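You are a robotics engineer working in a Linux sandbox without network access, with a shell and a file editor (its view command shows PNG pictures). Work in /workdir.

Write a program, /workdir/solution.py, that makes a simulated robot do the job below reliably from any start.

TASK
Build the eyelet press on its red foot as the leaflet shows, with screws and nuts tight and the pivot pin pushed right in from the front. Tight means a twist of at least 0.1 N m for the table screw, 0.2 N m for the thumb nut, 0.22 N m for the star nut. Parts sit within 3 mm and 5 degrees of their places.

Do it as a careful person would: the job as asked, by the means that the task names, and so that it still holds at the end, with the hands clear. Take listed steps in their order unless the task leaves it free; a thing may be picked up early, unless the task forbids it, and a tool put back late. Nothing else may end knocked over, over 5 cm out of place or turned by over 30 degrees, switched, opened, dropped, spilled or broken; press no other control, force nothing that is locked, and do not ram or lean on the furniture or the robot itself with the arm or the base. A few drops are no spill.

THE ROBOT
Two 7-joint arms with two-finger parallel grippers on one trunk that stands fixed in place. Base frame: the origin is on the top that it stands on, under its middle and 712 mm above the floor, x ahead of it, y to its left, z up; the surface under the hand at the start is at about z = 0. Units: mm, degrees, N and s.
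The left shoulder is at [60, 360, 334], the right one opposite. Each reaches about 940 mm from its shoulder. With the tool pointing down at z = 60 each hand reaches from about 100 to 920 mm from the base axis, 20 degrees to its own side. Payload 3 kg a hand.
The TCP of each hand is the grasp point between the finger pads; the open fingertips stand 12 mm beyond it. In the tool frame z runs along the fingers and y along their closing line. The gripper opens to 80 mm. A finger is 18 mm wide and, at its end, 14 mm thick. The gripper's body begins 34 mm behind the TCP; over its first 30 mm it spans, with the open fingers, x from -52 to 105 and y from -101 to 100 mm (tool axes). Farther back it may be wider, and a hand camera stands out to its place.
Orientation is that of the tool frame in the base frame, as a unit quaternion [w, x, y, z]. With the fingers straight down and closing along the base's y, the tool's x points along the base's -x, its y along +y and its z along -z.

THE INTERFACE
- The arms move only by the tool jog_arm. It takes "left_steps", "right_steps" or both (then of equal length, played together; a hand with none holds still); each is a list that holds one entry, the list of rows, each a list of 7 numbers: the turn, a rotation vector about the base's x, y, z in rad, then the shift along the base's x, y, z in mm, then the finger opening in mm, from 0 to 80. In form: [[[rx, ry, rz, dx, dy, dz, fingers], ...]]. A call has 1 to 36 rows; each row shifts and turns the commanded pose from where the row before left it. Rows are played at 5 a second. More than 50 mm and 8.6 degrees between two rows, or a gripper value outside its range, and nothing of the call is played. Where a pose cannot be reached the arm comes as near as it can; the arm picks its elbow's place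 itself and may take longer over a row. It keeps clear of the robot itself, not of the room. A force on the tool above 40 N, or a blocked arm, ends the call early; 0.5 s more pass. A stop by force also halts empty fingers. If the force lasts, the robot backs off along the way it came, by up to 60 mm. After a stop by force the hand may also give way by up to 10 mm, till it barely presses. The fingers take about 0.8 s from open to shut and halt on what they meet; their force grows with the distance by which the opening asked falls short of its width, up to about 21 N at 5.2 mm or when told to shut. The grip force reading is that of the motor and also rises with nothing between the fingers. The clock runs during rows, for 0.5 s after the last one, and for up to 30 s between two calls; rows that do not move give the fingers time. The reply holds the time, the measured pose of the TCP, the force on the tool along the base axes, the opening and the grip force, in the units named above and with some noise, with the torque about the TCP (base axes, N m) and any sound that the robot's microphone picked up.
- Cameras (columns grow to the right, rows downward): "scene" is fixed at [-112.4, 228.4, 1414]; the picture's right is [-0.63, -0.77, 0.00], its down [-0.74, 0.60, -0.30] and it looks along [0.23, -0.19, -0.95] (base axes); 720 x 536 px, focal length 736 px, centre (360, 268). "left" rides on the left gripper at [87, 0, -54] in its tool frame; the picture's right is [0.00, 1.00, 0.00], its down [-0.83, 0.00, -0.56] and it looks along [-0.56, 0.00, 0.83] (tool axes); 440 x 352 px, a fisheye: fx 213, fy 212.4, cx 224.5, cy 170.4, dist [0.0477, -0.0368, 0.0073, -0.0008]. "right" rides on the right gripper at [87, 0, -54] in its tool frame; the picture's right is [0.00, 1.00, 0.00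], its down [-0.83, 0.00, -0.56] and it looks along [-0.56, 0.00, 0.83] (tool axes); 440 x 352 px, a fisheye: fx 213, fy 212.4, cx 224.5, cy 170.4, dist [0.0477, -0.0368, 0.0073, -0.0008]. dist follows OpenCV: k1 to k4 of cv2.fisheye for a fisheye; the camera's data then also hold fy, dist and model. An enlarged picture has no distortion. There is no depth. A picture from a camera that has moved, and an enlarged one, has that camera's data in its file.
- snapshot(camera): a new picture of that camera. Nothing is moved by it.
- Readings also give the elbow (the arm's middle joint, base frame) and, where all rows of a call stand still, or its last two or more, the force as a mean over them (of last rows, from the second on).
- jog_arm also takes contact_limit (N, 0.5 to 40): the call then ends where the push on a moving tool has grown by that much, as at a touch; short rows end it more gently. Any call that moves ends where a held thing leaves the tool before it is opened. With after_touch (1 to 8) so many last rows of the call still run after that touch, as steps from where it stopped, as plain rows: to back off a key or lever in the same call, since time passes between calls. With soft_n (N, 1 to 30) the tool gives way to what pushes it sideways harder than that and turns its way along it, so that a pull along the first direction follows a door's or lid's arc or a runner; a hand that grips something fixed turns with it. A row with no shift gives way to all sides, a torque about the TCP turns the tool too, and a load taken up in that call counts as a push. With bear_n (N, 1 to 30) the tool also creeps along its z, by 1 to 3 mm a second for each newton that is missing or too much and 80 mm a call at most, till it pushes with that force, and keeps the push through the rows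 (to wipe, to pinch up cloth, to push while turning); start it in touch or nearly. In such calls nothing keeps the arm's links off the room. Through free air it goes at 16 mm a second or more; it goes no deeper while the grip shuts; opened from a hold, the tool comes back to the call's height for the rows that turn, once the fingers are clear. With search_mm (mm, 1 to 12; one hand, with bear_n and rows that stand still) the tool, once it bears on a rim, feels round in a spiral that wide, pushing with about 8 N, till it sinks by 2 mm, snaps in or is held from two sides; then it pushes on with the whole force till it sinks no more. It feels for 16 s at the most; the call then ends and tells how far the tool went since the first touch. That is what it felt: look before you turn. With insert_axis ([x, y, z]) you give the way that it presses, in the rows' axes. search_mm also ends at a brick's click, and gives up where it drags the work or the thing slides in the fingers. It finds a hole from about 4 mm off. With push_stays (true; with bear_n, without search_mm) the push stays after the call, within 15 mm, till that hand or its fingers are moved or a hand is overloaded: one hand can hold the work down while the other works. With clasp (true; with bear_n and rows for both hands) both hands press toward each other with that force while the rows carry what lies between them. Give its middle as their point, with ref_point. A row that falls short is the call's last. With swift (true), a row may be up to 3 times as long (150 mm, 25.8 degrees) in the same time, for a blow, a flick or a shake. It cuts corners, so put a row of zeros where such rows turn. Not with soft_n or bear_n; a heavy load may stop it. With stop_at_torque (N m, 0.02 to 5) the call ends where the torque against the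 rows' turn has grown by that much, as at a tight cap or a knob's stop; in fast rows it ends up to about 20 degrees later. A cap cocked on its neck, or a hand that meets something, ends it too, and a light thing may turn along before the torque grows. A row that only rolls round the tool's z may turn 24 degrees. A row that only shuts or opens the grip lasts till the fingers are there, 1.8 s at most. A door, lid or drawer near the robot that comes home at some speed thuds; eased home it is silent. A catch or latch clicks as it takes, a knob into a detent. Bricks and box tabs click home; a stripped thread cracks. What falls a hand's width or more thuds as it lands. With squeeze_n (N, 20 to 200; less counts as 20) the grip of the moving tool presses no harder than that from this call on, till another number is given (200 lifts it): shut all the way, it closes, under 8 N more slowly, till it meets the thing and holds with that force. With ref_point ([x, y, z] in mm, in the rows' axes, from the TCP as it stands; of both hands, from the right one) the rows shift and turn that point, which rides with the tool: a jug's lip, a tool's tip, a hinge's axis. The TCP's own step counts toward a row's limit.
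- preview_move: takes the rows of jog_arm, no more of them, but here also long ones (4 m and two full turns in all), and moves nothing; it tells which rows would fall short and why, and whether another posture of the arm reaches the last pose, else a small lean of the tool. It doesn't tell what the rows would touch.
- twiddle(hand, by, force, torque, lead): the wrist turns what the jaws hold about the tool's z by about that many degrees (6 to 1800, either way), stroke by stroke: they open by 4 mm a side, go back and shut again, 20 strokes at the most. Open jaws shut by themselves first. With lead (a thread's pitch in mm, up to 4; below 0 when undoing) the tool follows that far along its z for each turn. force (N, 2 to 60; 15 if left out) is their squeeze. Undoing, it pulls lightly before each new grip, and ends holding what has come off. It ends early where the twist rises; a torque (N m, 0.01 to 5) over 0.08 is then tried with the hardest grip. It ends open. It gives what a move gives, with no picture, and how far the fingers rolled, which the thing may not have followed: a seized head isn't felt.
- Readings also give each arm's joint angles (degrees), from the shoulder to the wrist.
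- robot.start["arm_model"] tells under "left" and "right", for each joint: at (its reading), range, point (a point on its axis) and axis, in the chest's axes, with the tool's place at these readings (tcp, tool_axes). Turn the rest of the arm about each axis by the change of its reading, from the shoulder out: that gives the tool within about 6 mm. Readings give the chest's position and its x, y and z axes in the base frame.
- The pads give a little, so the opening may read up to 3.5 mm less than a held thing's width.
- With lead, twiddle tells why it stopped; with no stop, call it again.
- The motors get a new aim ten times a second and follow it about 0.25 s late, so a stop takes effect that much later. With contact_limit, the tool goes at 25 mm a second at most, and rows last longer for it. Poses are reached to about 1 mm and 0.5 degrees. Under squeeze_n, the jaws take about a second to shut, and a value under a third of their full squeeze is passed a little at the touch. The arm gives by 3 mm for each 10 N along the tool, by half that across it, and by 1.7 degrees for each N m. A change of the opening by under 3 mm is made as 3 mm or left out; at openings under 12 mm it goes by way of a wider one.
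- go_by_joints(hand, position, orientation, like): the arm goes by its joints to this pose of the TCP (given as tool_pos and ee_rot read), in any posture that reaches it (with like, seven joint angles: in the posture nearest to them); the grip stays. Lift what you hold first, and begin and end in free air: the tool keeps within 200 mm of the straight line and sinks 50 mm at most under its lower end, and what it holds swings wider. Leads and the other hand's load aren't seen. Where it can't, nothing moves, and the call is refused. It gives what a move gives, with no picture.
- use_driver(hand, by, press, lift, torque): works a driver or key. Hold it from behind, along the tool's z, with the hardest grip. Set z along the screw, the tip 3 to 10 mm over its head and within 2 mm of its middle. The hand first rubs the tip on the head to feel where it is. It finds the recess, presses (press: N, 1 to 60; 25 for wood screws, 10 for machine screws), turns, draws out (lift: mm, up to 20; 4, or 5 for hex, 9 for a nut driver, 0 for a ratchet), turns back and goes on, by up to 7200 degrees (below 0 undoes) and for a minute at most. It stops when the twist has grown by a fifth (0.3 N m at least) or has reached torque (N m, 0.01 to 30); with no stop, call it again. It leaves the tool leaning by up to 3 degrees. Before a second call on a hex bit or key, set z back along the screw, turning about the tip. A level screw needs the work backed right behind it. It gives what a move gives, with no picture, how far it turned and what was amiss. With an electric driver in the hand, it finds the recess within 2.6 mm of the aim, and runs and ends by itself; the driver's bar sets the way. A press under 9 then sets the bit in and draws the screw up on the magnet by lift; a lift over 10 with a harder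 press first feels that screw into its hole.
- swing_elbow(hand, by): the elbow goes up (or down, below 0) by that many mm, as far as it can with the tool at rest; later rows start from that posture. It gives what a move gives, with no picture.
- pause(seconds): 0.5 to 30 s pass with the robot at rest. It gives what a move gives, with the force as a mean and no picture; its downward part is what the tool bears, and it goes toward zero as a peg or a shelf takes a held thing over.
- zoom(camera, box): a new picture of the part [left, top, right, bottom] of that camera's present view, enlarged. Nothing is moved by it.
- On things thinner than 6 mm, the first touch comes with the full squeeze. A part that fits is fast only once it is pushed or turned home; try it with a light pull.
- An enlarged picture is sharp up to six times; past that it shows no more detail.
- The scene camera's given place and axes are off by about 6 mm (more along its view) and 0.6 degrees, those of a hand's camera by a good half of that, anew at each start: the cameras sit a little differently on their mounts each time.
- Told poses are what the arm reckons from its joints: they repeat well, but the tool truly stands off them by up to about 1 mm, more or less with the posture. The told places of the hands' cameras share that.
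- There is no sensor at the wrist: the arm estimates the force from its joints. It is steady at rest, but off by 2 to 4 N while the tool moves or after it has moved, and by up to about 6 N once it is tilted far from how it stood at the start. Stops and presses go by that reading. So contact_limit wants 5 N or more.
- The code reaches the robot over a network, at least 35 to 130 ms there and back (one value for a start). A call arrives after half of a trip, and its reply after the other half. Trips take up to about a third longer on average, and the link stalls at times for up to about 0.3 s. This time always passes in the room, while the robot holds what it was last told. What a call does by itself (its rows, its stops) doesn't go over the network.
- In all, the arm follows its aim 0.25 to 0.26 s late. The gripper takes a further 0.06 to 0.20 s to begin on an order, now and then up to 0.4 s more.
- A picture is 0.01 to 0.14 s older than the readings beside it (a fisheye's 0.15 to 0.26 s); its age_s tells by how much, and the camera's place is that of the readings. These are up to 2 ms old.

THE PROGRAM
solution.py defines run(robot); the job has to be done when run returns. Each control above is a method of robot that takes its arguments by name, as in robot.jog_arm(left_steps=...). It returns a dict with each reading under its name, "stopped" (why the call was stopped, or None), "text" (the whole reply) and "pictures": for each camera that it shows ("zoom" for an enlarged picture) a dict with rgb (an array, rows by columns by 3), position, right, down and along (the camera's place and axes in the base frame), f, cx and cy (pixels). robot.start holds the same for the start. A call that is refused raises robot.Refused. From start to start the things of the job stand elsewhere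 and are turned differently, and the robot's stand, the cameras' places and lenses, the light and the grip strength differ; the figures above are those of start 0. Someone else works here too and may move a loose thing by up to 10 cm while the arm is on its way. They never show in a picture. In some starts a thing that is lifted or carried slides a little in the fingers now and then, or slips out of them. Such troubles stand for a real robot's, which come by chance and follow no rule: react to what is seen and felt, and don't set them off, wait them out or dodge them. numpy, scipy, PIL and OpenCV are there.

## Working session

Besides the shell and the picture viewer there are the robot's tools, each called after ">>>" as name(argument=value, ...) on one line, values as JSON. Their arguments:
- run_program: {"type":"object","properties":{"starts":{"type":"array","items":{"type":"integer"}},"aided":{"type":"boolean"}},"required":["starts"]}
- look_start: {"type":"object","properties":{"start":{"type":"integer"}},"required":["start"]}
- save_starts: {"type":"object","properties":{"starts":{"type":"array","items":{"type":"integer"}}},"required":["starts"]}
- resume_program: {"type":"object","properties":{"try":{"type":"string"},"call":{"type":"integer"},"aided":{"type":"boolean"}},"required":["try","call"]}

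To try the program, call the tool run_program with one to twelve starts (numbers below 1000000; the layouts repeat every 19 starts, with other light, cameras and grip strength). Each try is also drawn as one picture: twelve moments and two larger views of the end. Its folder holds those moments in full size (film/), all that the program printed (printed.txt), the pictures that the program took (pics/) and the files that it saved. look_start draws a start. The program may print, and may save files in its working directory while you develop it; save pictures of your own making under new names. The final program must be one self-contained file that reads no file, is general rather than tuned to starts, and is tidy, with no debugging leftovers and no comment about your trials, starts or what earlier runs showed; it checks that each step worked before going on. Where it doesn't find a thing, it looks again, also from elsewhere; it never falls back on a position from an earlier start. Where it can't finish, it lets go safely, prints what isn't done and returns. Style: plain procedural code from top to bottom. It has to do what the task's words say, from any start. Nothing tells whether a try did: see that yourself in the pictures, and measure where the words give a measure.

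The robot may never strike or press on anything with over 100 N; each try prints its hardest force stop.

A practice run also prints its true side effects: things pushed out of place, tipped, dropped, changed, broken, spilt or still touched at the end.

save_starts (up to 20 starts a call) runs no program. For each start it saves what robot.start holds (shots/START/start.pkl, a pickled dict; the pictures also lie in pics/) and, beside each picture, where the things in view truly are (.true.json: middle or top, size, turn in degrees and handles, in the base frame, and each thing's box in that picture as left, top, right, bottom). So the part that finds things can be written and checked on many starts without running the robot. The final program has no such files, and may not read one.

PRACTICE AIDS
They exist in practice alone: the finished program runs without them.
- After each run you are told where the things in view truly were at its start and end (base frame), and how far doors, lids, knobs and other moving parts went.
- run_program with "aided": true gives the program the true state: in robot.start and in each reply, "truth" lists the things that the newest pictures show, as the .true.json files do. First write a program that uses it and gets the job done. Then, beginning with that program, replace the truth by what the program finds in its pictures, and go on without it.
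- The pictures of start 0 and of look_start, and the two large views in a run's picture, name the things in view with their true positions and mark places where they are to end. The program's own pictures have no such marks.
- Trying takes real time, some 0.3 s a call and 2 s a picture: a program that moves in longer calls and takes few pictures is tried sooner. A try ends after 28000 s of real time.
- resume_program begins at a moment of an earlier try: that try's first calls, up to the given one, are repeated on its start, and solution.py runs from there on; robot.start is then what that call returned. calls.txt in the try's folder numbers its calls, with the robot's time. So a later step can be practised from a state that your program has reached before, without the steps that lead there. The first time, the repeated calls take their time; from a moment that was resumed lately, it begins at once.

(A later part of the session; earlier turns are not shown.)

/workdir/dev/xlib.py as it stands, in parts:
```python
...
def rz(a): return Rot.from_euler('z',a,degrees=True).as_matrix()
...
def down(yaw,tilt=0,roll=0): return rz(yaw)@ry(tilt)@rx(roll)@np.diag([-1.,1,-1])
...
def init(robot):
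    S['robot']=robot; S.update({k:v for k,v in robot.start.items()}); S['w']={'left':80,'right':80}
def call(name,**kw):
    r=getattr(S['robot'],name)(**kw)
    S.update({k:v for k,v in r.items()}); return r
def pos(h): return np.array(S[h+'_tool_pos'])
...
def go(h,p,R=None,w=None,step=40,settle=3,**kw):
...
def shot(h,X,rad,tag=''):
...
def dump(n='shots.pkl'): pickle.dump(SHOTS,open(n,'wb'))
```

```bash
cd /workdir; python3 -c "
import pickle,numpy as np
for i in range(19):
    d=pickle.load(open(f'shots/{i}/start.pkl','rb'))
    s=d['pictures']['scene']
    print(i,d['arm_model']['left']['point'][0],d['arm_model']['right']['point'][0],d['chest position'],d['left_tool_pos'],d['left_ee_rot'],d['right_tool_pos'],d['right_ee_rot'],s['position'],s['f'],s['rgb'].shape,d['pictures']['left']['f'],d['pictures']['right']['f'])
S=pickle.load(open('runs/005_start0/shots.pkl','rb'))
for i,s in enumerate(S):
    if 'q' in s: print(i,s['tag'],s['tp'],s['q'])
" | cut -c1-230; grep jog runs/005_start0/calls.txt | tr '\n' ' '
```

```text
0 [60.0, 360.0, 0.0] [60.0, -360.0, 0.0] [-0.1, -0.1, 333.9] [607.3, 185.1, 308.5] [0.0, 0.0, 1.0, 0.0] [569.2, -372.2, 341.4] [0.0, -0.001, 1.0, 0.0] [-112.4  228.4 1414. ] 736.3 (536, 720, 3) 213.0 213.0
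1 [60.0, 360.0, 0.0] [60.0, -360.0, 0.0] [-0.1, 0.1, 334.1] [536.3, 404.4, 367.0] [0.0, 0.0, 1.0, 0.0] [568.2, -111.5, 360.5] [0.001, 0.0, 1.0, 0.001] [ -82.5   15.1 1086.4] 583.6 (536, 720, 3) 213.0 213.0
2 [60.0, 360.0, 0.0] [60.0, -360.0, 0.0] [-0.0, -0.1, 334.0] [635.3, 291.2, 337.7] [0.0, 0.0, 1.0, 0.0] [598.2, -168.7, 305.0] [0.0, 0.0, 1.0, 0.0] [ -56.    82.7 1200.9] 530.8 (536, 720, 3) 213.0 213.0
3 [60.0, 360.0, 0.0] [60.0, -360.0, 0.0] [-0.2, 0.1, 334.0] [609.6, 309.2, 341.5] [0.0, 0.001, 1.0, -0.001] [578.5, -208.5, 312.5] [-0.001, 0.001, 1.0, 0.0] [ -63.3   24.5 1097.1] 528.7 (536, 720, 3) 213.0 213.0
4 [60.0, 360.0, 0.0] [60.0, -360.0, 0.0] [-0.1, -0.0, 334.1] [422.5, 324.8, 400.5] [-0.001, 0.001, 1.0, 0.001] [601.9, -2.8, 316.3] [0.0, 0.0, 1.0, 0.0] [  19.5   95.9 1134.1] 539.0 (536, 720, 3) 213.0 213.0
5 [60.0, 360.0, 0.0] [60.0, -360.0, 0.0] [0.0, 0.1, 334.0] [591.6, 119.5, 359.5] [0.0, 0.0, 1.0, 0.0] [536.3, -328.8, 368.2] [0.0, 0.0, 1.0, 0.0] [ -58.7  126.4 1021.9] 450.4 (536, 720, 3) 213.0 213.0
6 [60.0, 360.0, 0.0] [60.0, -360.0, 0.0] [-0.0, -0.0, 334.0] [554.8, 75.2, 305.3] [0.0, 0.0, 1.0, 0.0] [456.8, -337.6, 364.5] [0.0, 0.001, 1.0, 0.0] [  56.6 -117.5 1067.7] 655.6 (536, 720, 3) 213.0 213.0
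7 [60.0, 360.0, 0.0] [60.0, -360.0, 0.0] [-0.1, 0.0, 334.0] [632.6, 194.9, 335.2] [0.0, 0.0, 1.0, 0.0] [546.8, -309.4, 329.6] [0.0, 0.0, 1.0, 0.0] [ -13.8  -68.  1103.8] 664.3 (536, 720, 3) 213.0 213.0
8 [60.0, 360.0, 0.0] [60.0, -360.0, 0.0] [0.0, -0.2, 334.0] [526.0, 45.8, 395.6] [0.0, 0.0, 1.0, 0.0] [530.6, -431.4, 298.3] [-0.001, 0.0, 1.0, 0.0] [ -12.3  168.7 1038.3] 462.4 (536, 720, 3) 213.0 213.0
9 [60.0, 360.0, 0.0] [60.0, -360.0, 0.0] [0.1, -0.0, 334.2] [592.5, 297.6, 347.4] [0.0, -0.001, 1.0, 0.0] [494.8, -229.3, 317.7] [0.0, 0.0, 1.0, 0.0] [-122.7  -20.2 1102.2] 736.3 (536, 720, 3) 213.0 213.0
10 [60.0, 360.0, 0.0] [60.0, -360.0, 0.0] [0.0, 0.0, 334.2] [560.4, 348.3, 363.4] [0.001, 0.0, 1.0, 0.0] [517.2, -107.8, 365.6] [0.0, 0.001, 1.0, 0.0] [ -88.9    6.9 1076.5] 688.2 (536, 720, 3) 213.0 213.0
11 [60.0, 360.0, 0.0] [60.0, -360.0, 0.0] [0.1, -0.1, 334.2] [493.3, 365.1, 345.1] [0.0, 0.001, 1.0, 0.0] [556.2, -64.6, 305.0] [0.0, 0.001, 1.0, 0.0] [  25.9  -27.1 1099.9] 736.3 (536, 720, 3) 213.0 213.0
12 [60.0, 360.0, 0.0] [60.0, -360.0, 0.0] [-0.1, -0.2, 333.8] [530.9, 139.1, 293.3] [0.0, 0.0, 1.0, 0.0] [616.6, -255.2, 299.3] [0.0, 0.0, 1.0, 0.0] [-118.4  -52.1 1117.8] 688.3 (536, 720, 3) 213.0 213.0
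13 [60.0, 360.0, 0.0] [60.0, -360.0, 0.0] [-0.1, 0.1, 333.9] [562.0, 219.8, 312.8] [0.0, 0.0, 1.0, 0.0] [540.5, -216.4, 292.0] [0.0, 0.0, 1.0, 0.0] [  20.9 -106.1 1047.8] 606.5 (536, 720, 3) 213.0 213.0
14 [60.0, 360.0, 0.0] [60.0, -360.0, 0.0] [-0.0, -0.1, 334.1] [611.2, 304.4, 310.1] [0.0, 0.0, 1.0, 0.0] [544.6, -205.0, 331.1] [0.0, 0.0, 1.0, 0.0] [  12.5  105.1 1073. ] 636.8 (536, 720, 3) 213.0 213.0
15 [60.0, 360.0, 0.0] [60.0, -360.0, 0.0] [-0.2, -0.1, 333.9] [504.8, 190.1, 361.6] [0.0, 0.001, 1.0, 0.0] [554.5, -360.0, 398.2] [0.0, 0.0, 1.0, -0.001] [ -58.4  -56.8 1085.5] 736.3 (536, 720, 3) 213.0 213.0
16 [60.0, 360.0, 0.0] [60.0, -360.0, 0.0] [0.1, -0.1, 333.9] [396.2, 424.4, 401.1] [0.0, 0.0, 1.0, 0.0] [550.9, -34.1, 392.4] [0.0, 0.0, 1.0, 0.0] [   7.6  153.4 1062.8] 632.8 (536, 720, 3) 213.0 213.0
17 [60.0, 360.0, 0.0] [60.0, -360.0, 0.0] [0.0, 0.1, 334.0] [550.1, -102.3, 357.7] [0.0, 0.001, 1.0, 0.0] [461.0, -478.0, 373.3] [-0.001, 0.0, 1.0, 0.001] [-301.   385.9 1112.5] 736.3 (536, 720, 3) 213.0 213.0
18 [60.0, 360.0, 0.0] [60.0, -360.0, 0.0] [0.0, 0.2, 333.9] [583.1, 142.8, 320.2] [0.0, 0.0, 1.0, 0.0] [435.1, -292.9, 392.2] [0.0, 0.0, 1.0, 0.0] [ -79.8   91.7 1043.8] 491.5 (536, 720, 3) 213.0 213.0
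19 leaflet [ 330.2 -100.4  329.8] [16.2, -33.9, 25.6, 148.7, 15.6, 63.4, 30.6]
20 foot [ 330.2 -100.4  329.8] [16.2, -33.9, 25.6, 148.7, 15.6, 63.4, 30.6]
21 tray [ 330.2 -100.4  329.8] [16.2, -33.9, 25.6, 148.7, 15.6, 63.4, 30.6]
22 foot [370.  -59.1 170.3] [9.6, -3.8, 35.1, 150.1, 4.1, 33.0, 41.5]
23 post [370.  -59.1 170.3] [9.6, -3.8, 35.1, 150.1, 4.1, 33.0, 41.5]
24 anvil [370.  -59.1 170.3] [9.6, -3.8, 35.1, 150.1, 4.1, 33.0, 41.5]
25 tube [370.  -59.1 170.3] [9.6, -3.8, 35.1, 150.1, 4.1, 33.0, 41.5]
26 collar [370.  -59.1 170.3] [9.6, -3.8, 35.1, 150.1, 4.1, 33.0, 41.5]
27 spring [370.  -59.1 170.3] [9.6, -3.8, 35.1, 150.1, 4.1, 33.0, 41.5]
28 foot [350.5  -1.1 169.6] [-40.4, -54.3, 90.8, 138.7, 65.2, 63.9, 97.2]
29 post [350.5  -1.1 169.6] [-40.4, -54.3, 90.8, 138.7, 65.2, 63.9, 97.2]
30 anvil [350.5  -1.1 169.6] [-40.4, -54.3, 90.8, 138.7, 65.2, 63.9, 97.2]
31 foot [ 329.2 -120.2  190.3] [-13.3, -32.2, 60.9, 159.4, 41.0, 45.7, -47.9]
32 post [ 329.2 -120.2  190.3] [-13.3, -32.2, 60.9, 159.4, 41.0, 45.7, -47.9]
33 foot [241.  -90.3 130.8] [-9.6, -40.8, 80.9, 164.3, 65.0, 45.5, 12.1]
34 post [241.  -90.3 130.8] [-9.6, -40.8, 80.9, 164.3, 65.0, 45.5, 12.1]
35 anvil [241.  -90.3 130.8] [-9.6, -40.8, 80.9, 164.3, 65.0, 45.5, 12.1]
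36 driver [241.  -90.3 130.8] [-9.6, -40.8, 80.9, 164.3, 65.0, 45.5, 12.1]
37 screw [241.  -90.3 130.8] [-9.6, -40.8, 80.9, 164.3, 65.0, 45.5, 12.1]
38 thumb [ 240.4 -174.4  120.8] [-10.5, -86.1, 90.6, 173.7, 89.9, 86.2, -4.3]
39 star [ 240.4 -174.4  120.8] [-10.5, -86.1, 90.6, 173.7, 89.9, 86.2, -4.3]
40 pin [ 240.4 -174.4  120.8] [-10.5, -86.1, 90.6, 173.7, 89.9, 86.2, -4.3]
41 screw [ 240.4 -174.4  120.8] [-10.5, -86.1, 90.6, 173.7, 89.9, 86.2, -4.3]
42 screw2 [ 240.4 -174.4  120.8] [-10.5, -86.1, 90.6, 173.7, 89.9, 86.2, -4.3]
43 ram [ 240.4 -174.4  120.8] [-10.5, -86.1, 90.6, 173.7, 89.9, 86.2, -4.3]
44 anvil [ 240.4 -174.4  120.8] [-10.5, -86.1, 90.6, 173.7, 89.9, 86.2, -4.3]
45 tray [ 240.4 -174.4  120.8] [-10.5, -86.1, 90.6, 173.7, 89.9, 86.2, -4.3]
46 pin [ 248.4 -183.3  123.8] [-13.0, -88.9, 90.5, 173.8, 90.1, 89.0, -7.0]
47 screw [ 248.4 -183.3  123.8] [-13.0, -88.9, 90.5, 173.8, 90.1, 89.0, -7.0]
48 screw2 [ 248.4 -183.3  123.8] [-13.0, -88.9, 90.5, 173.8, 90.1, 89.0, -7.0]
49 ram [ 248.4 -183.3  123.8] [-13.0, -88.9, 90.5, 173.8, 90.1, 89.0, -7.0]
50 anvil [ 248.4 -183.3  123.8] [-13.0, -88.9, 90.5, 173.8, 90.1, 89.0, -7.0]
51 tray [ 248.4 -183.3  123.8] [-13.0, -88.9, 90.5, 173.8, 90.1, 89.0, -7.0]
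52 pin [ 262.5 -202.   125.9] [-18.2, -98.6, 92.5, 173.9, 93.1, 99.0, -0.9]
53 screw [ 262.5 -202.   125.9] [-18.2, -98.6, 92.5, 173.9, 93.1, 99.0, -0.9]
54 screw2 [ 262.5 -202.   125.9] [-18.2, -98.6, 92.5, 173.9, 93.1, 99.0, -0.9]
55 tray [ 262.5 -202.   125.9] [-18.2, -98.6, 92.5, 173.9, 93.1, 99.0, -0.9]
56 lever [ 262.5 -202.   125.9] [-18.2, -98.6, 92.5, 173.9, 93.1, 99.0, -0.9]
57 lever [ 265.2 -207.   125.7] [-19.9, -91.9, 90.5, 173.6, 90.0, 92.8, -1.3]
58 pin [ 265.2 -207.   125.7] [-19.9, -91.9, 90.5, 173.6, 90.0, 92.8, -1.3]
59 lever [ 266.7 -209.8  125.7] [-20.4, -91.9, 90.5, 173.7, 90.0, 92.7, -1.9]
60 pin [ 266.7 -209.8  125.7] [-20.4, -91.9, 90.5, 173.7, 90.0, 92.7, -1.9]
61 pin [ 270.9 -217.4  126.1] [-22.3, -98.8, 92.2, 173.7, 92.2, 99.6, -8.1]
62 screw [ 270.9 -217.4  126.1] [-22.3, -98.8, 92.2, 173.7, 92.2, 99.6, -8.1]
63 screw2 [ 270.9 -217.4  126.1] [-22.3, -98.8, 92.2, 173.7, 92.2, 99.6, -8.1]
64 tray [ 270.9 -217.4  126.1] [-22.3, -98.8, 92.2, 173.7, 92.2, 99.6, -8.1]
65 star [ 270.9 -217.4  126.1] [-22.3, -98.8, 92.2, 173.7, 92.2, 99.6, -8.1]
66 thumb [ 270.9 -217.4  126.1] [-22.3, -98.8, 92.2, 173.7, 92.2, 99.6, -8.1]
67 thumb [ 304.  -229.8  127.6] [-33.0, -95.3, 90.8, 169.8, 90.3, 95.4, -62.3]
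68 pin [ 304.  -229.8  127.6] [-33.0, -95.3, 90.8, 169.8, 90.3, 95.4, -62.3]
69 anvil [ 304.  -229.8  127.6] [-33.0, -95.3, 90.8, 169.8, 90.3, 95.4, -62.3]
70 screw [ 304.  -229.8  127.6] [-33.0, -95.3, 90.8, 169.8, 90.3, 95.4, -62.3]
71 screw2 [ 304.  -229.8  127.6] [-33.0, -95.3, 90.8, 169.8, 90.3, 95.4, -62.3]
72 tube [330.2 130.  159.7] [21.0, -14.5, 21.9, 164.0, 10.7, 29.9, 32.9]
73 collar [330.2 130.  159.7] [21.0, -14.5, 21.9, 164.0, 10.7, 29.9, 32.9]
74 spring [330.2 130.  159.7] [21.0, -14.5, 21.9, 164.0, 10.7, 29.9, 32.9]
75 foot [330.2 130.  159.7] [21.0, -14.5, 21.9, 164.0, 10.7, 29.9, 32.9]
76 tube [260.1 190.5 140.1] [-14.2, -70.4, 80.5, 173.7, 78.4, 71.6, -7.7]
77 collar [260.1 190.5 140.1] [-14.2, -70.4, 80.5, 173.7, 78.4, 71.6, -7.7]
78 spring [260.1 190.5 140.1] [-14.2, -70.4, 80.5, 173.7, 78.4, 71.6, -7.7]
79 guide [260.1 190.5 140.1] [-14.2, -70.4, 80.5, 173.7, 78.4, 71.6, -7.7]
80 table [260.1 190.5 140.1] [-14.2, -70.4, 80.5, 173.7, 78.4, 71.6, -7.7]
81 guide [240.6 169.6 150.5] [-7.1, -71.0, 77.6, 173.7, 75.6, 72.5, -100.5]
82 table [240.6 169.6 150.5] [-7.1, -71.0, 77.6, 173.7, 75.6, 72.5, -100.5]
83 arm [240.6 169.6 150.5] [-7.1, -71.0, 77.6, 173.7, 75.6, 72.5, -100.5]
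84 guide [241.6 178.4 149.5] [-11.7, -98.6, 86.0, 173.8, 86.8, 99.2, -175.4]
85 table [241.6 178.4 149.5] [-11.7, -98.6, 86.0, 173.8, 86.8, 99.2, -175.4]
86 arm [241.6 178.4 149.5] [-11.7, -98.6, 86.0, 173.8, 86.8, 99.2, -175.4]
87 guide [241.6 178.4 149.5] [-11.7, -98.6, 86.0, 173.8, 86.8, 99.2, -175.4]
88 table [241.6 178.4 149.5] [-11.7, -98.6, 86.0, 173.8, 86.8, 99.2, -175.4]
89 arm [241.6 178.4 149.5] [-11.7, -98.6, 86.0, 173.8, 86.8, 99.2, -175.4]
90 foot [300.1 100.1 171.2] [-26.9, -78.0, 81.5, 157.0, 77.6, 82.0, -64.0]
91 guide [300.1 100.1 171.2] [-26.9, -78.0, 81.5, 157.0, 77.6, 82.0, -64.0]
20 3.7 s jog_arm 21 6.5 s jog_arm 25 9.4 s jog_arm 32 15.7 s jog_arm 36 21.5 s jog_arm 39 24.9 s jog_arm 45 27.2 s jog_arm 54 28.7 s jog_arm 61 30.3 s jog_arm 67 31.5 s jog_arm 70 32.4 s jog_arm 73 33.4 s jog_arm 80 35.9 s jog_arm 86 37.1 s jog_arm 87 39.1 s jog_arm 88 41.5 s jog_arm 89 44.7 s jog_arm 94 48.2 s jog_arm 100 52.8 s jog_arm 104 56.7 s jog_arm 108 57.7 s jog_arm 112 62.3 s jog_arm 
```

```bash
cd /workdir; cat > dev/showshots.py <<'EOF'
import sys,pickle,cv2,numpy as np
S=pickle.load(open(sys.argv[1],'rb'));out=sys.argv[2];cols=int(sys.argv[3])
idx=[int(a) for a in sys.argv[4:]]
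ims=[]
for i in idx:
    im=S[i]['rgb']
    if im.shape[1]==720: im=cv2.resize(im[:,92:628],(440,440),interpolation=cv2.INTER_AREA)
    im=np.ascontiguousarray((255*(im/255.)**0.7).astype(np.uint8)[:,:,::-1]);cv2.putText(im,f"{i} {S[i].get('tag','')}",(3,14),0,.5,(0,0,255),1);ims.append(im)
while len(ims)%cols: ims.append(ims[0]*0)
cv2.imwrite(out,np.vstack([np.hstack(ims[i:i+cols]) for i in range(0,len(ims),cols)]))
EOF
python3 dev/showshots.py runs/005_start0/shots.pkl tmp/a.png 4 33 34 29 35 37 38 39 40 43 48 56 57
python3 dev/showshots.py runs/005_start0/shots.pkl tmp/b.png 4 72 73 74 76 78 79 80 81 82 83 86 91
```

```text
(no output)
```

View /workdir/tmp/a.png

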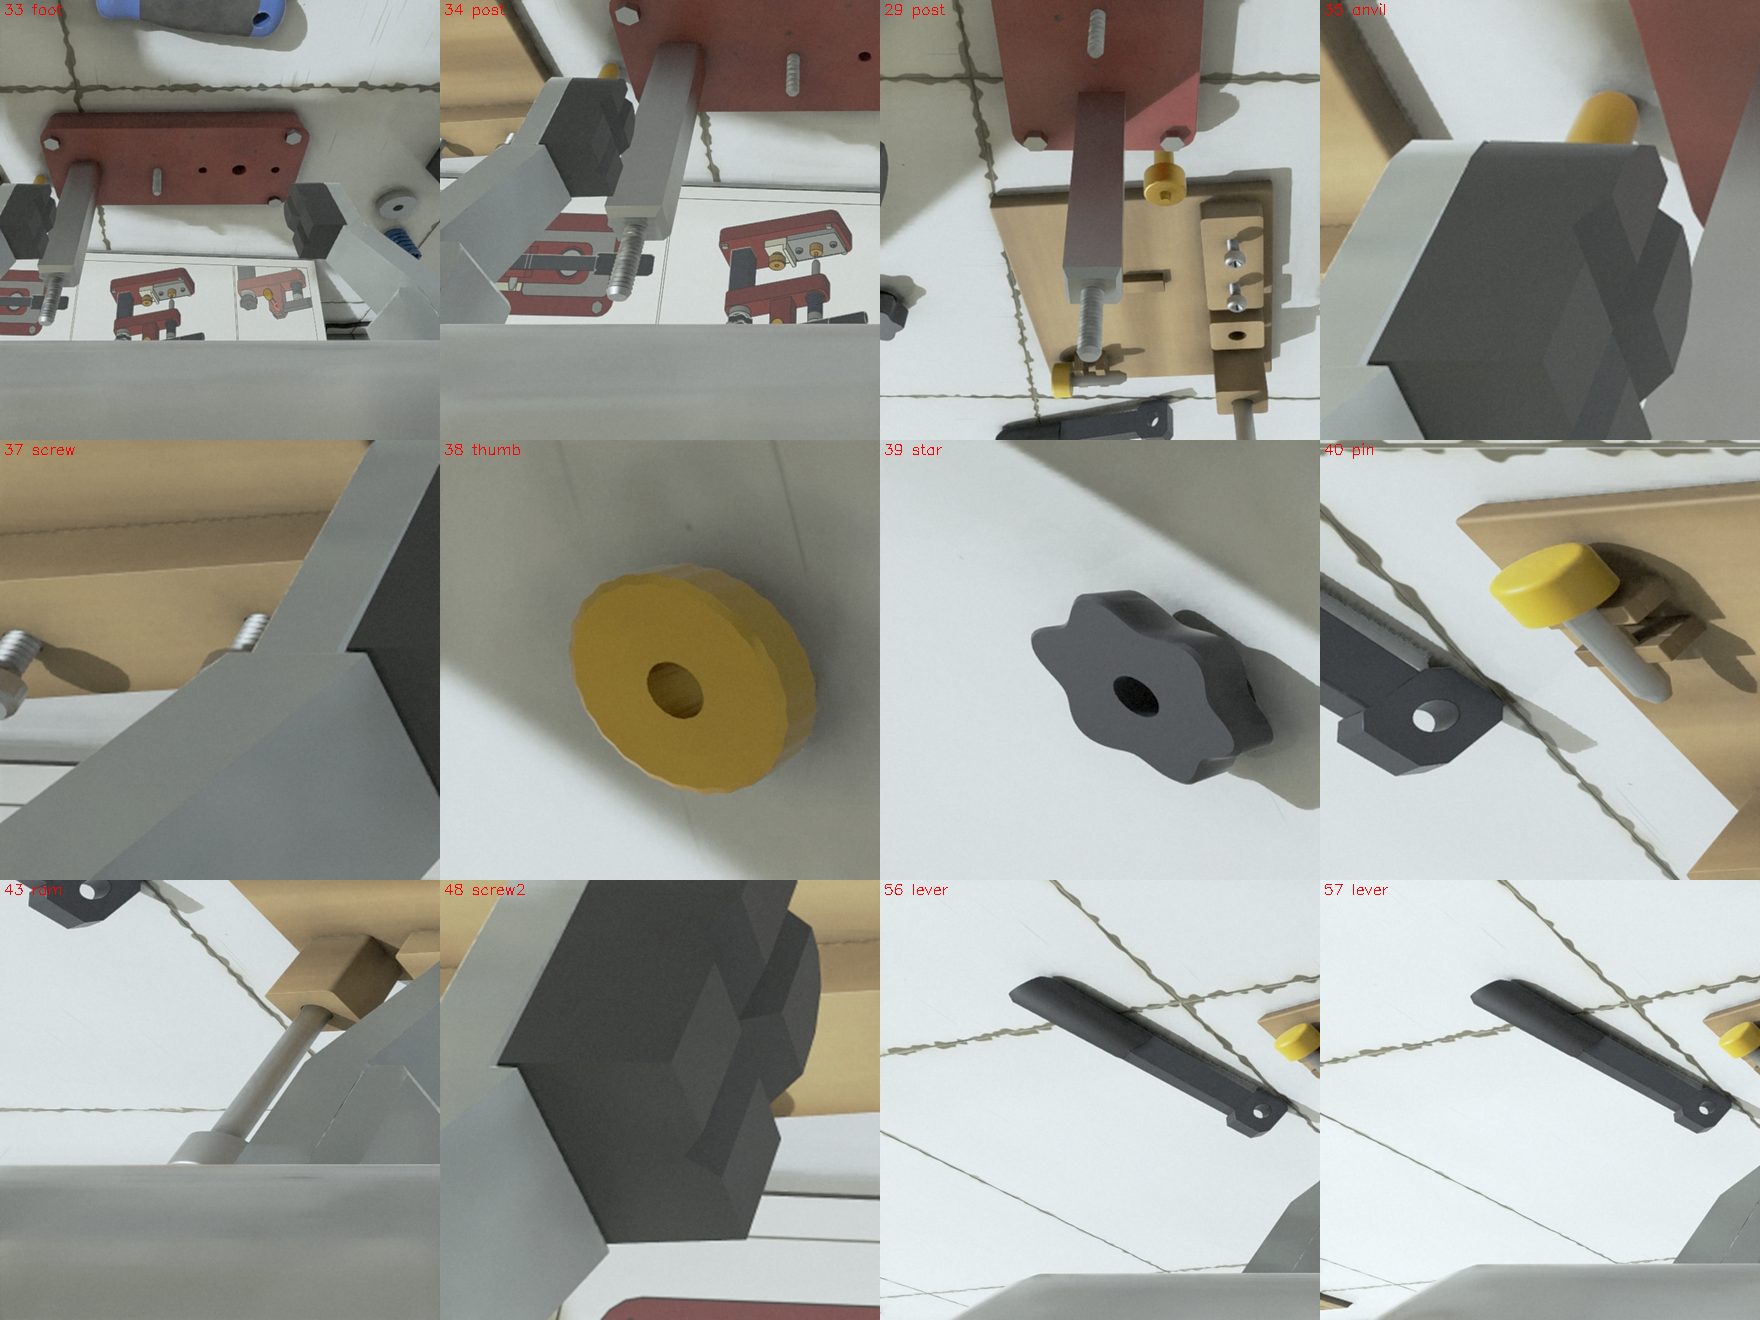

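View /workdir/tmp/b.png

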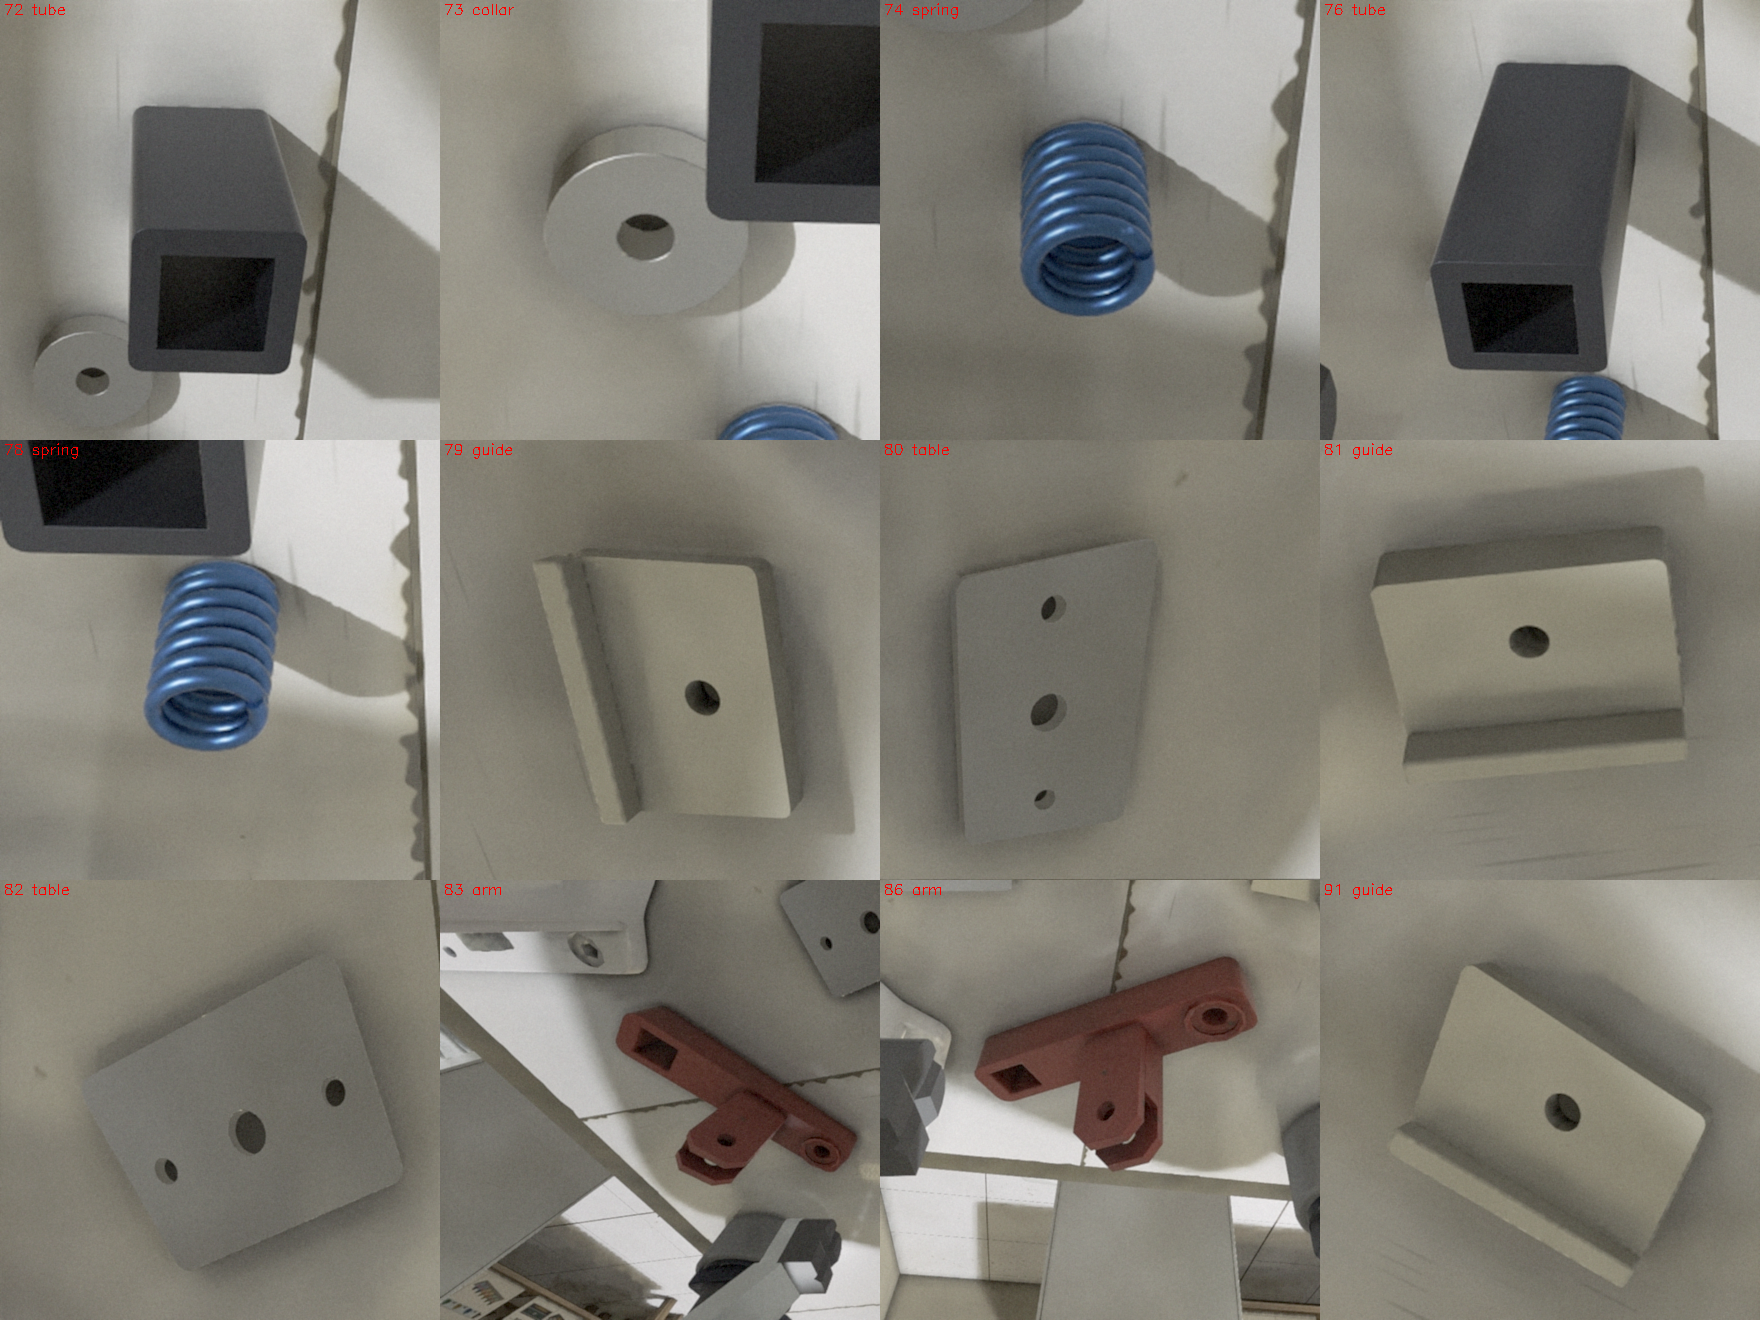

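```bash
cd /workdir; cat > dev/kin.py <<'EOF'
SHOULDER = {'left': np.array([60., 360., 334.]), 'right': np.array([60., -360., 334.])}
MIRROR = {'left': np.array([-1., 1, -1, 1, -1, 1, -1]), 'right': np.ones(7)}
JOINT_RANGE = np.array([[-164., 164], [-99, 99], [-164, 164], [6, 174], [-164, 164], [-33, 179], [-209, 119]])
UPPER, FORE, CRANK, WRIST, HAND = 316., 384., 82.5, 88., 207.


def dot(a, b):
    return (a * b).sum(-1)


def unit(v):
    return v / (np.linalg.norm(v, axis=-1, keepdims=True) + 1e-12)


def spin(v, axis, angle):
    """Turns vectors that stand square to the axis about it (rad)."""
    return v * np.cos(angle)[..., None] + np.cross(axis, v) * np.sin(angle)[..., None]


def angle_about(axis, a, b):
    return np.arctan2(dot(axis, np.cross(a, b)), dot(a, b))


def forward(hand, joints):
    """Tool poses (n, 4, 4) and the arm's skeleton for rows of joint angles."""
    q = np.radians(np.atleast_2d(joints) * MIRROR[hand]).T
    up = np.tile([0., 0, 1], (q.shape[1], 1))
    axis2 = spin(np.tile([0., 1, 0], (q.shape[1], 1)), up, q[0])
    upper = spin(up, axis2, q[1])
    axis4 = spin(axis2, upper, q[2])
    fore = spin(upper, axis4, q[3])
    axis6 = spin(axis4, fore, q[4])
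    z = spin(fore, axis6, q[5])
    back = np.cross(axis6, z)
    x = spin(back, z, q[6])
    top = SHOULDER[hand] + UPPER * upper
    elbow = top + CRANK * np.cross(axis4, upper)
    root = elbow - CRANK * np.cross(axis4, fore)
    wrist = root + FORE * fore
    knuckle = wrist - WRIST * back
    poses = np.tile(np.eye(4), (len(z), 1, 1))
    poses[:, :3] = np.stack([x, np.cross(z, x), z, knuckle + HAND * z], -1)
    return poses, dict(top=top, elbow=elbow, root=root, wrist=wrist, knuckle=knuckle,
                       axis2=axis2, axis4=axis4, axis6=axis6, upper=upper, fore=fore)


def inverse(hand, pose, last=np.arange(-207., 119, 4)):
    """All elbow-up postures that reach the pose, one or two for each angle of the last joint."""
    z = np.tile(pose[:3, 2], (len(last), 1))
    back = spin(np.tile(pose[:3, 0], (len(last), 1)), z, -np.radians(last) * MIRROR[hand][6])
    axis6 = np.cross(z, back)
    reach = pose[:3, 3] - HAND * z + WRIST * back - SHOULDER[hand]
    d = np.linalg.norm(reach, axis=1)
    n = reach / d[:, None]
    a, b = np.hypot(UPPER, CRANK), np.hypot(FORE, CRANK)
    found = []
    with np.errstate(invalid='ignore', divide='ignore'):
        alpha = np.arccos((a * a + d * d - b * b) / (2 * a * d)) + np.arctan2(CRANK, UPPER)
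        beta = np.arccos((b * b + d * d - a * a) / (2 * b * d)) + np.arctan2(CRANK, FORE)
        across = axis6 - n * dot(n, axis6)[:, None]
        swivel = np.arccos(dot(n, axis6) / np.tan(beta) / np.linalg.norm(across, axis=1))
        for side in (1, -1):
            out = spin(unit(across), n, side * swivel)
            upper = n * np.cos(alpha)[:, None] + out * np.sin(alpha)[:, None]
            fore = n * np.cos(beta)[:, None] - out * np.sin(beta)[:, None]
            axis4 = np.cross(out, n)
            for flip in (1, -1):
                q1 = np.arctan2(flip * upper[:, 1], flip * upper[:, 0])
                axis2 = np.stack([-np.sin(q1), np.cos(q1), 0 * q1], -1)
                q6 = (angle_about(axis6, fore, z) + 1.) % (2 * np.pi) - 1.
                q = np.stack([q1, flip * np.arccos(upper[:, 2]), angle_about(upper, axis2, axis4), alpha + beta,
                              angle_about(fore, axis4, axis6), q6, q1], -1)
                q = np.degrees(q) * MIRROR[hand]
                q[:, 6] = last
                found.append(q[(joint_room(q) > 0) & (out[:, 2] > 0)])
    return np.concatenate(found)


def joint_room(q):
    return np.minimum(q - JOINT_RANGE[:, 0], JOINT_RANGE[:, 1] - q).min(-1)
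EOF
cat > tmp/t.py <<'EOF'
import numpy as np,pickle,time
np.set_printoptions(precision=1,suppress=True,linewidth=150)
exec(open('dev/kin.py').read())
S=pickle.load(open('runs/005_start0/shots.pkl','rb'))
last=None
for s in S:
    if 'q' in s and s['q']!=last:
        last=s['q'];T,sk=forward(s['hand'],s['q'])
        P=np.eye(4);P[:3,:3]=s['tR'];P[:3,3]=s['tp']
        t=time.time();Q=inverse(s['hand'],P);t=time.time()-t
        e=np.abs(forward(s['hand'],Q)[0]-P).max() if len(Q) else -1
        Q1=inverse(s['hand'],P,np.array([s['q'][6]]))
        print(s['hand'],T[0,:3,3]-s['tp'],'%.3f'%np.abs(T[0,:3,:3]-s['tR']).max(),len(Q),'%.1g %.4f'%(e,t),np.abs(Q1-s['q']).max(1).min() if len(Q1) else None)
EOF
python3 tmp/t.py
```

```text
right [-0.1  0.4  0. ] 0.001 43 6e-10 0.0009 0.10055627503482611
right [-0.4 -0.  -0.3] 0.001 49 8e-09 0.0007 1.4957824210507553
right [0.2 0.3 0.1] 0.002 34 8e-10 0.0008 0.2445355848167452
right [0.8 0.1 0.6] 0.001 46 1e-09 0.0006 0.07501048201447702
right [ 0.3 -0.3 -0. ] 0.002 51 1e-09 0.0006 0.18871418698523001
right [-0.2 -0.  -0. ] 0.002 35 1e-09 0.0006 5.874054319732352
right [ 0.  -0.1  0.1] 0.001 36 1e-09 0.0006 4.802771265560338
right [-0.3 -0.1 -0.3] 0.001 32 1e-09 0.0006 14.218985753960808
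right [-0.   0.4 -0.1] 0.001 32 1e-09 0.0006 None
right [0.1 0.5 0.1] 0.001 30 1e-09 0.0006 None
right [0.1 0.2 0.1] 0.003 32 1e-09 0.0006 None
right [-0.1 -0.2  0.1] 0.001 27 1e-09 0.0006 None
left [-0.4  0.1  0.1] 0.001 46 1e-09 0.0006 0.09991979075491209
left [-0.2 -0.6 -0. ] 0.001 27 1e-09 0.0006 0.16273145995921823
left [-0.3 -0.6 -0. ] 0.001 17 1e-09 0.0006 0.24522553175654593
left [-0.2  0.2 -0.1] 0.002 18 1e-09 0.0006 None
left [-0.3  0.2 -0.3] 0.002 43 1e-09 0.0006 0.0623702708686551
```

```bash
cd /workdir; cat >> dev/xlib.py <<'EOF'
def pose(p,R):
    T=np.eye(4);T[:3,:3]=R;T[:3,3]=p;return T
def gj(h,p,R,like=None):
    Q=inverse(h,pose(p,R))
    if not len(Q): print('no IK',h,p); return
    cur=np.array(S[h+'_joint angles'])
    if like is None:
        sk=forward(h,Q)[1]
        c=np.abs(sk['axis4'][:,2])*100+0.1*np.abs(Q-cur).max(1)+np.abs(Q[:,2])*.2
        like=Q[np.argmin(c)]
    x,y,z,w=Rot.from_matrix(R).as_quat();t=time.time();c0=S['clock']
    try: r=call('go_by_joints',hand=h,position=[float(v) for v in p],orientation=[w,x,y,z],like=[float(v) for v in like])
    except S['robot'].Refused as e: print('gj refused',h,p,e); return
    print('gj',h,np.array(p),pos(h),'like',like,'got',S[h+'_joint angles'],'sim %.1f real %.1f'%(S['clock']-c0,time.time()-t),r['stopped'],[ (k,r[k]) for k in r if not k.startswith(('left_','right_','chest','clock','text','pict','stopp','truth','right j','left j'))])
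    return r
def park(h):
    s=1 if h=='left' else -1
    gj(h,SHOULDER[h]*[1,1,0]+rz(75*s)@[330,0,540],down(75*s-45*s))
EOF
cat > dev/e3.py <<'EOF'
def run(robot):
    init(robot)
    for h in ('left','right'):
        p=pos(h);go(h,[p[0]-40,p[1],500]);park(h)
    robot.snapshot(camera='scene')
    h='right'
    gj(h,[300,-100,400],down(90));go(h,pos(h))
    shot(h,[60,360,100],300,'lbase')
    gj(h,[300,-100,400],down(170));go(h,pos(h))
    shot(h,[0,0,100],250,'mast')
    gj(h,[330,0,300],down(180,-50));go(h,pos(h))
    shot(h,[0,0,150],250,'mast')
    shot(h,[0,0,400],250,'mast')
    gj(h,[200,-250,300],down(130,-40));go(h,pos(h))
    shot(h,[0,0,150],250,'mast')
    shot(h,[60,360,200],300,'lbase')
    gj(h,[230,60,250],down(100,-20));go(h,pos(h))
    shot(h,[60,360,150],250,'lbase')
    gj(h,[300,0,300],down(70,-40));go(h,pos(h))
    shot(h,[455,351,200],280,'fan')
    gj(h,[330,-330,200],down(0));go(h,pos(h))
    for n,X,r in [('pin',[317,-410,20],35),('screw',[399,-258,19],20),('ram',[413,-403,52],55),('tray',[350,-335,8],130),('anvil',[362,-200,17],25)]: shot(h,X,r,n)
    gj(h,[340,-330,170],down(-60));go(h,pos(h))
    for n,X,r in [('pin',[317,-410,20],35),('screw',[399,-258,19],20),('ram',[413,-403,52],55),('tray',[350,-335,8],130),('lever',[306,-518,11],80)]: shot(h,X,r,n)
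    gj(h,[350,-420,150],down(-90));go(h,pos(h))
    for n,X,r in [('pin',[317,-410,20],30),('lever',[306,-518,11],80),('leverhead',[365,-493,11],25)]: shot(h,X,r,n)
    gj(h,[380,-330,170],down(130));go(h,pos(h))
    for n,X,r in [('screw',[399,-258,19],20),('anvil',[362,-200,17],25),('star',[186,-352,8],28),('thumb',[187,-267,8],22)]: shot(h,X,r,n)
    gj(h,[380,-380,150],down(180,-25));go(h,pos(h))
    for n,X,r in [('pin',[317,-410,20],30),('star',[186,-352,8],28),('thumb',[187,-267,8],22),('lever',[306,-518,11],80)]: shot(h,X,r,n)
    gj(h,[330,-200,300],down(90));
    gj(h,[200,60,180],down(130));go(h,pos(h))
    for n,X,r in [('arm',[91,177,30],95),('fork',[91,177,50],45),('table',[210,265,4],55)]: shot(h,X,r,n)
    gj(h,[170,200,170],down(200));go(h,pos(h))
    for n,X,r in [('arm',[91,177,30],95),('fork',[91,177,50],45)]: shot(h,X,r,n)
    gj(h,[150,100,200],down(125,15));go(h,pos(h))
    for n,X,r in [('arm',[91,177,30],95),('fork',[91,177,50],45),('bush',[125,130,24],25)]: shot(h,X,r,n)
    dump()
EOF
cat dev/xlib.py dev/kin.py dev/e3.py > solution.py
```

```text
(no output)
```

>>> run_program(starts=[0])

```text
start 0: the program ran to its end; ended at 70 s after 71 calls; force stops 0; side effects: none; picture: runs/006_start0/film.png
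truly, at the start (base frame, mm): press table middle [210.0, 265.0, 4.0], turned 10.0 degrees; eyelet anvil middle [362.0, -200.0, 17.0], turned 131.0 degrees; edge guide middle [218.0, 109.0, 9.0], turned 87.0 degrees; spacer tube middle [340.0, 147.0, 30.0], turned 178.0 degrees; press arm middle [91.0, 177.0, 39.0], turned 126.0 degrees; clamp collar middle [397.0, 121.0, 4.0], turned -113.0 degrees; return spring middle [450.0, 143.0, 13.0], turned 111.0 degrees; press ram middle [413.0, -403.0, 52.0], turned -84.0 degrees; press lever middle [306.0, -518.0, 11.0], turned 23.0 degrees; pivot pin middle [317.0, -410.0, 20.0], turned -84.0 degrees; table screw middle [399.0, -258.0, 19.0], turned -84.0 degrees; table screw middle [403.0, -301.0, 19.0], turned -84.0 degrees; thumb nut middle [187.0, -267.0, 8.0], turned -87.0 degrees; star nut middle [186.0, -352.0, 8.0], turned -65.0 degrees; desk fan plug middle [685.0, 130.0, 160.0], turned -90.0 degrees; desk fan vanes middle [414.0, 344.0, 265.0], turned to 0.0 degrees (shut 0.0, open 180.0)
truly, at the end (base frame, mm): press table middle [210.0, 265.0, 4.0], turned 10.0 degrees; eyelet anvil middle [362.0, -200.0, 17.0], turned 131.0 degrees; edge guide middle [218.0, 109.0, 9.0], turned 87.0 degrees; spacer tube middle [340.0, 147.0, 30.0], turned 178.0 degrees; press arm middle [91.0, 177.0, 39.0], turned 126.0 degrees; clamp collar middle [397.0, 121.0, 4.0], turned -113.0 degrees; return spring middle [450.0, 143.0, 13.0], turned 111.0 degrees; press ram middle [413.0, -403.0, 52.0], turned -84.0 degrees; press lever middle [306.0, -518.0, 11.0], turned 23.0 degrees; table screw middle [399.0, -258.0, 19.0], turned -84.0 degrees; thumb nut middle [187.0, -267.0, 8.0], turned -87.0 degrees; cross screwdriver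 middle [202.0, -129.0, 15.0], turned -94.0 degrees; desk fan vanes middle [414.0, 344.0, 265.0], turned to 0.0 degrees (shut 0.0, open 180.0); desk fan speed dial middle [386.0, 339.0, 47.0], turned to 0.0 degrees (shut 0.0, open 120.0); desk fan middle [455.0, 351.0, 200.0], turned -80.0 degrees
truly, parts that move: desk fan vanes turns from 0 (shut) to 180 (open) degrees: 0 at the start, 0 to 0 on the way, 0 at the end; desk fan speed dial turns from 0 (shut) to 120 (open) degrees: 0 at the start, 0 to 0 on the way, 0 at the end
  0.31  73.74 -43.  ] got [45.9, -37.2, 1.3, 143.5, 0.6, 74.0, -43.3] sim 4.1 real 1.8 None []
gj right [ 300 -100  400] [299.5 -99.9 399.4] like [  46.7   -37.31    0.48  143.57    0.31   73.74 -123.  ] got [47.3, -37.4, 0.0, 143.7, 0.0, 73.6, -122.7] sim 2.9 real 1.2 None []
gj right [330   0 300] [330.    0.5 299.6] like [  31.25    8.45    8.55  115.43   28.62   97.26 -147.  ] got [34.7, 8.4, 5.0, 115.5, 29.0, 97.3, -147.6] sim 2.1 real 1.0 None []
gj right [ 200 -250  300] [ 200.  -250.7  299.7] like [  -2.14  -62.42    2.7   172.54   31.5    97.95 -135.  ] got [-1.8, -62.8, 2.2, 172.8, 31.3, 97.7, -134.7] sim 3.0 real 1.2 None []
gj right [230  60 250] [230.1  60.  249.9] like [ 62.91 -14.91   4.57 153.43  26.82  26.87 -55.  ] got [61.6, -14.9, 5.8, 153.3, 27.0, 27.2, -55.2] sim 2.8 real 1.2 None []
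gj right [300   0 300] [299.9  -0.4 300.2] like [ 62.28 -26.78   1.53 163.65  54.7    5.65 -59.  ] got [63.1, -26.9, 0.7, 163.7, 54.6, 5.4, -58.9] sim 1.5 real 0.6 None []
gj right [ 330 -330  200] [ 329.9 -330.1  199.8] like [-28.28 -50.02  45.59 173.99  42.34  54.35 -23.  ] got [-30.3, -51.5, 47.9, 173.7, 44.5, 55.9, -24.7] sim 3.5 real 1.5 None []
gj right [ 340 -330  170] [ 339.8 -330.2  169.8] like [-29.68 -39.66  48.64 173.83  43.65  43.95  37.  ] got [-30.6, -40.3, 49.9, 173.7, 44.5, 44.6, 36.3] sim 2.7 real 1.0 None []
gj right [ 350 -420  150] [ 349.9 -420.   149.5] like [-30.13 -23.88  24.76 173.97  20.17  29.46  65.  ] got [-33.8, -24.4, 29.5, 173.7, 24.7, 30.1, 61.7] sim 1.9 real 0.6 None []
gj right [ 380 -330  170] [ 379.9 -330.4  169.9] like [   8.16  -21.87   -3.43  169.64   -2.4    32.22 -123.  ] got [9.9, -21.8, -5.6, 169.6, -3.9, 32.2, -122.3] sim 5.3 real 2.1 None []
gj right [ 380 -380  150] [ 379.9 -380.2  149.7] like [ -15.99   -5.23   13.21  152.97   -0.14   57.09 -183.  ] got [-13.8, -5.1, 10.9, 153.0, -0.2, 57.0, -183.2] sim 2.6 real 1.0 None []
gj right [ 330 -200  300] [ 330.1 -199.8  299.9] like [ 31.2  -41.75  -0.55 161.31  -0.42  60.44 -59.  ] got [31.1, -41.8, -0.4, 161.4, -0.5, 60.2, -58.9] sim 4.1 real 1.6 None []
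gj right [200  60 180] [199.7  60.  180.3] like [ 62.83  -2.93   8.82 147.8    0.78  35.1  -59.  ] got [59.7, -3.0, 12.0, 147.8, 1.1, 35.2, -59.1] sim 1.8 real 0.8 None []
gj refused right [170, 200, 170] it found no way there; nothing moved
gj right [150 100 200] [149.7  99.9 199.3] like [ 89.23   3.36  -7.21 133.94 -12.02  54.42 -35.  ] got [84.8, 3.4, -2.7, 134.0, -12.6, 54.4, -34.4] sim 1.7 real 0.7 None []
```

```bash
cd /workdir; head -3 runs/006_start0/printed.txt; python3 -c "
import pickle
print([(i,s['tag']) for i,s in enumerate(pickle.load(open('runs/006_start0/shots.pkl','rb')))])"; python3 dev/showshots.py runs/006_start0/shots.pkl tmp/a.png 4 0 1 2 3 4 5 6 7; ls runs/006_start0/pics/*scene.png
```

```text
gj left [145.41 678.76 540.  ] [144.6 678.4 539.8] like [-70.76 -38.83  -2.68 123.87  -1.69  94.93 -43.  ] got [-67.8, -39.1, -4.6, 124.0, -3.0, 94.9, -41.5] sim 3.1 real 1.3 None []
gj right [ 145.41 -678.76  540.  ] [ 145.3 -678.7  540.2] like [-70.76 -38.83  -2.68 123.87  -1.69  94.93 -43.  ] got [-68.1, -39.1, -4.5, 124.0, -2.7, 94.8, -41.8] sim 2.7 real 1.3 None []
gj right [ 300 -100  400] [299.1 -99.7 399.6] like [ 46.7  -37.31   0.48 143.57   0.31  73.74 -43.  ] got [45.9, -37.2, 1.3, 143.5, 0.6, 74.0, -43.3] sim 4.1 real 1.8 None []
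[(0, 'lbase'), (1, 'mast'), (2, 'mast'), (3, 'mast'), (4, 'mast'), (5, 'lbase'), (6, 'lbase'), (7, 'fan'), (8, 'pin'), (9, 'screw'), (10, 'ram'), (11, 'tray'), (12, 'anvil'), (13, 'pin'), (14, 'screw'), (15, 'ram'), (16, 'tray'), (17, 'lever'), (18, 'pin'), (19, 'lever'), (20, 'leverhead'), (21, 'screw'), (22, 'anvil'), (23, 'star'), (24, 'thumb'), (25, 'pin'), (26, 'star'), (27, 'thumb'), (28, 'lever'), (29, 'arm'), (30, 'fork'), (31, 'table'), (32, 'arm'), (33, 'fork'), (34, 'arm'), (35, 'fork'), (36, 'bush')]
runs/006_start0/pics/000_scene.png
runs/006_start0/pics/006_scene.png
```

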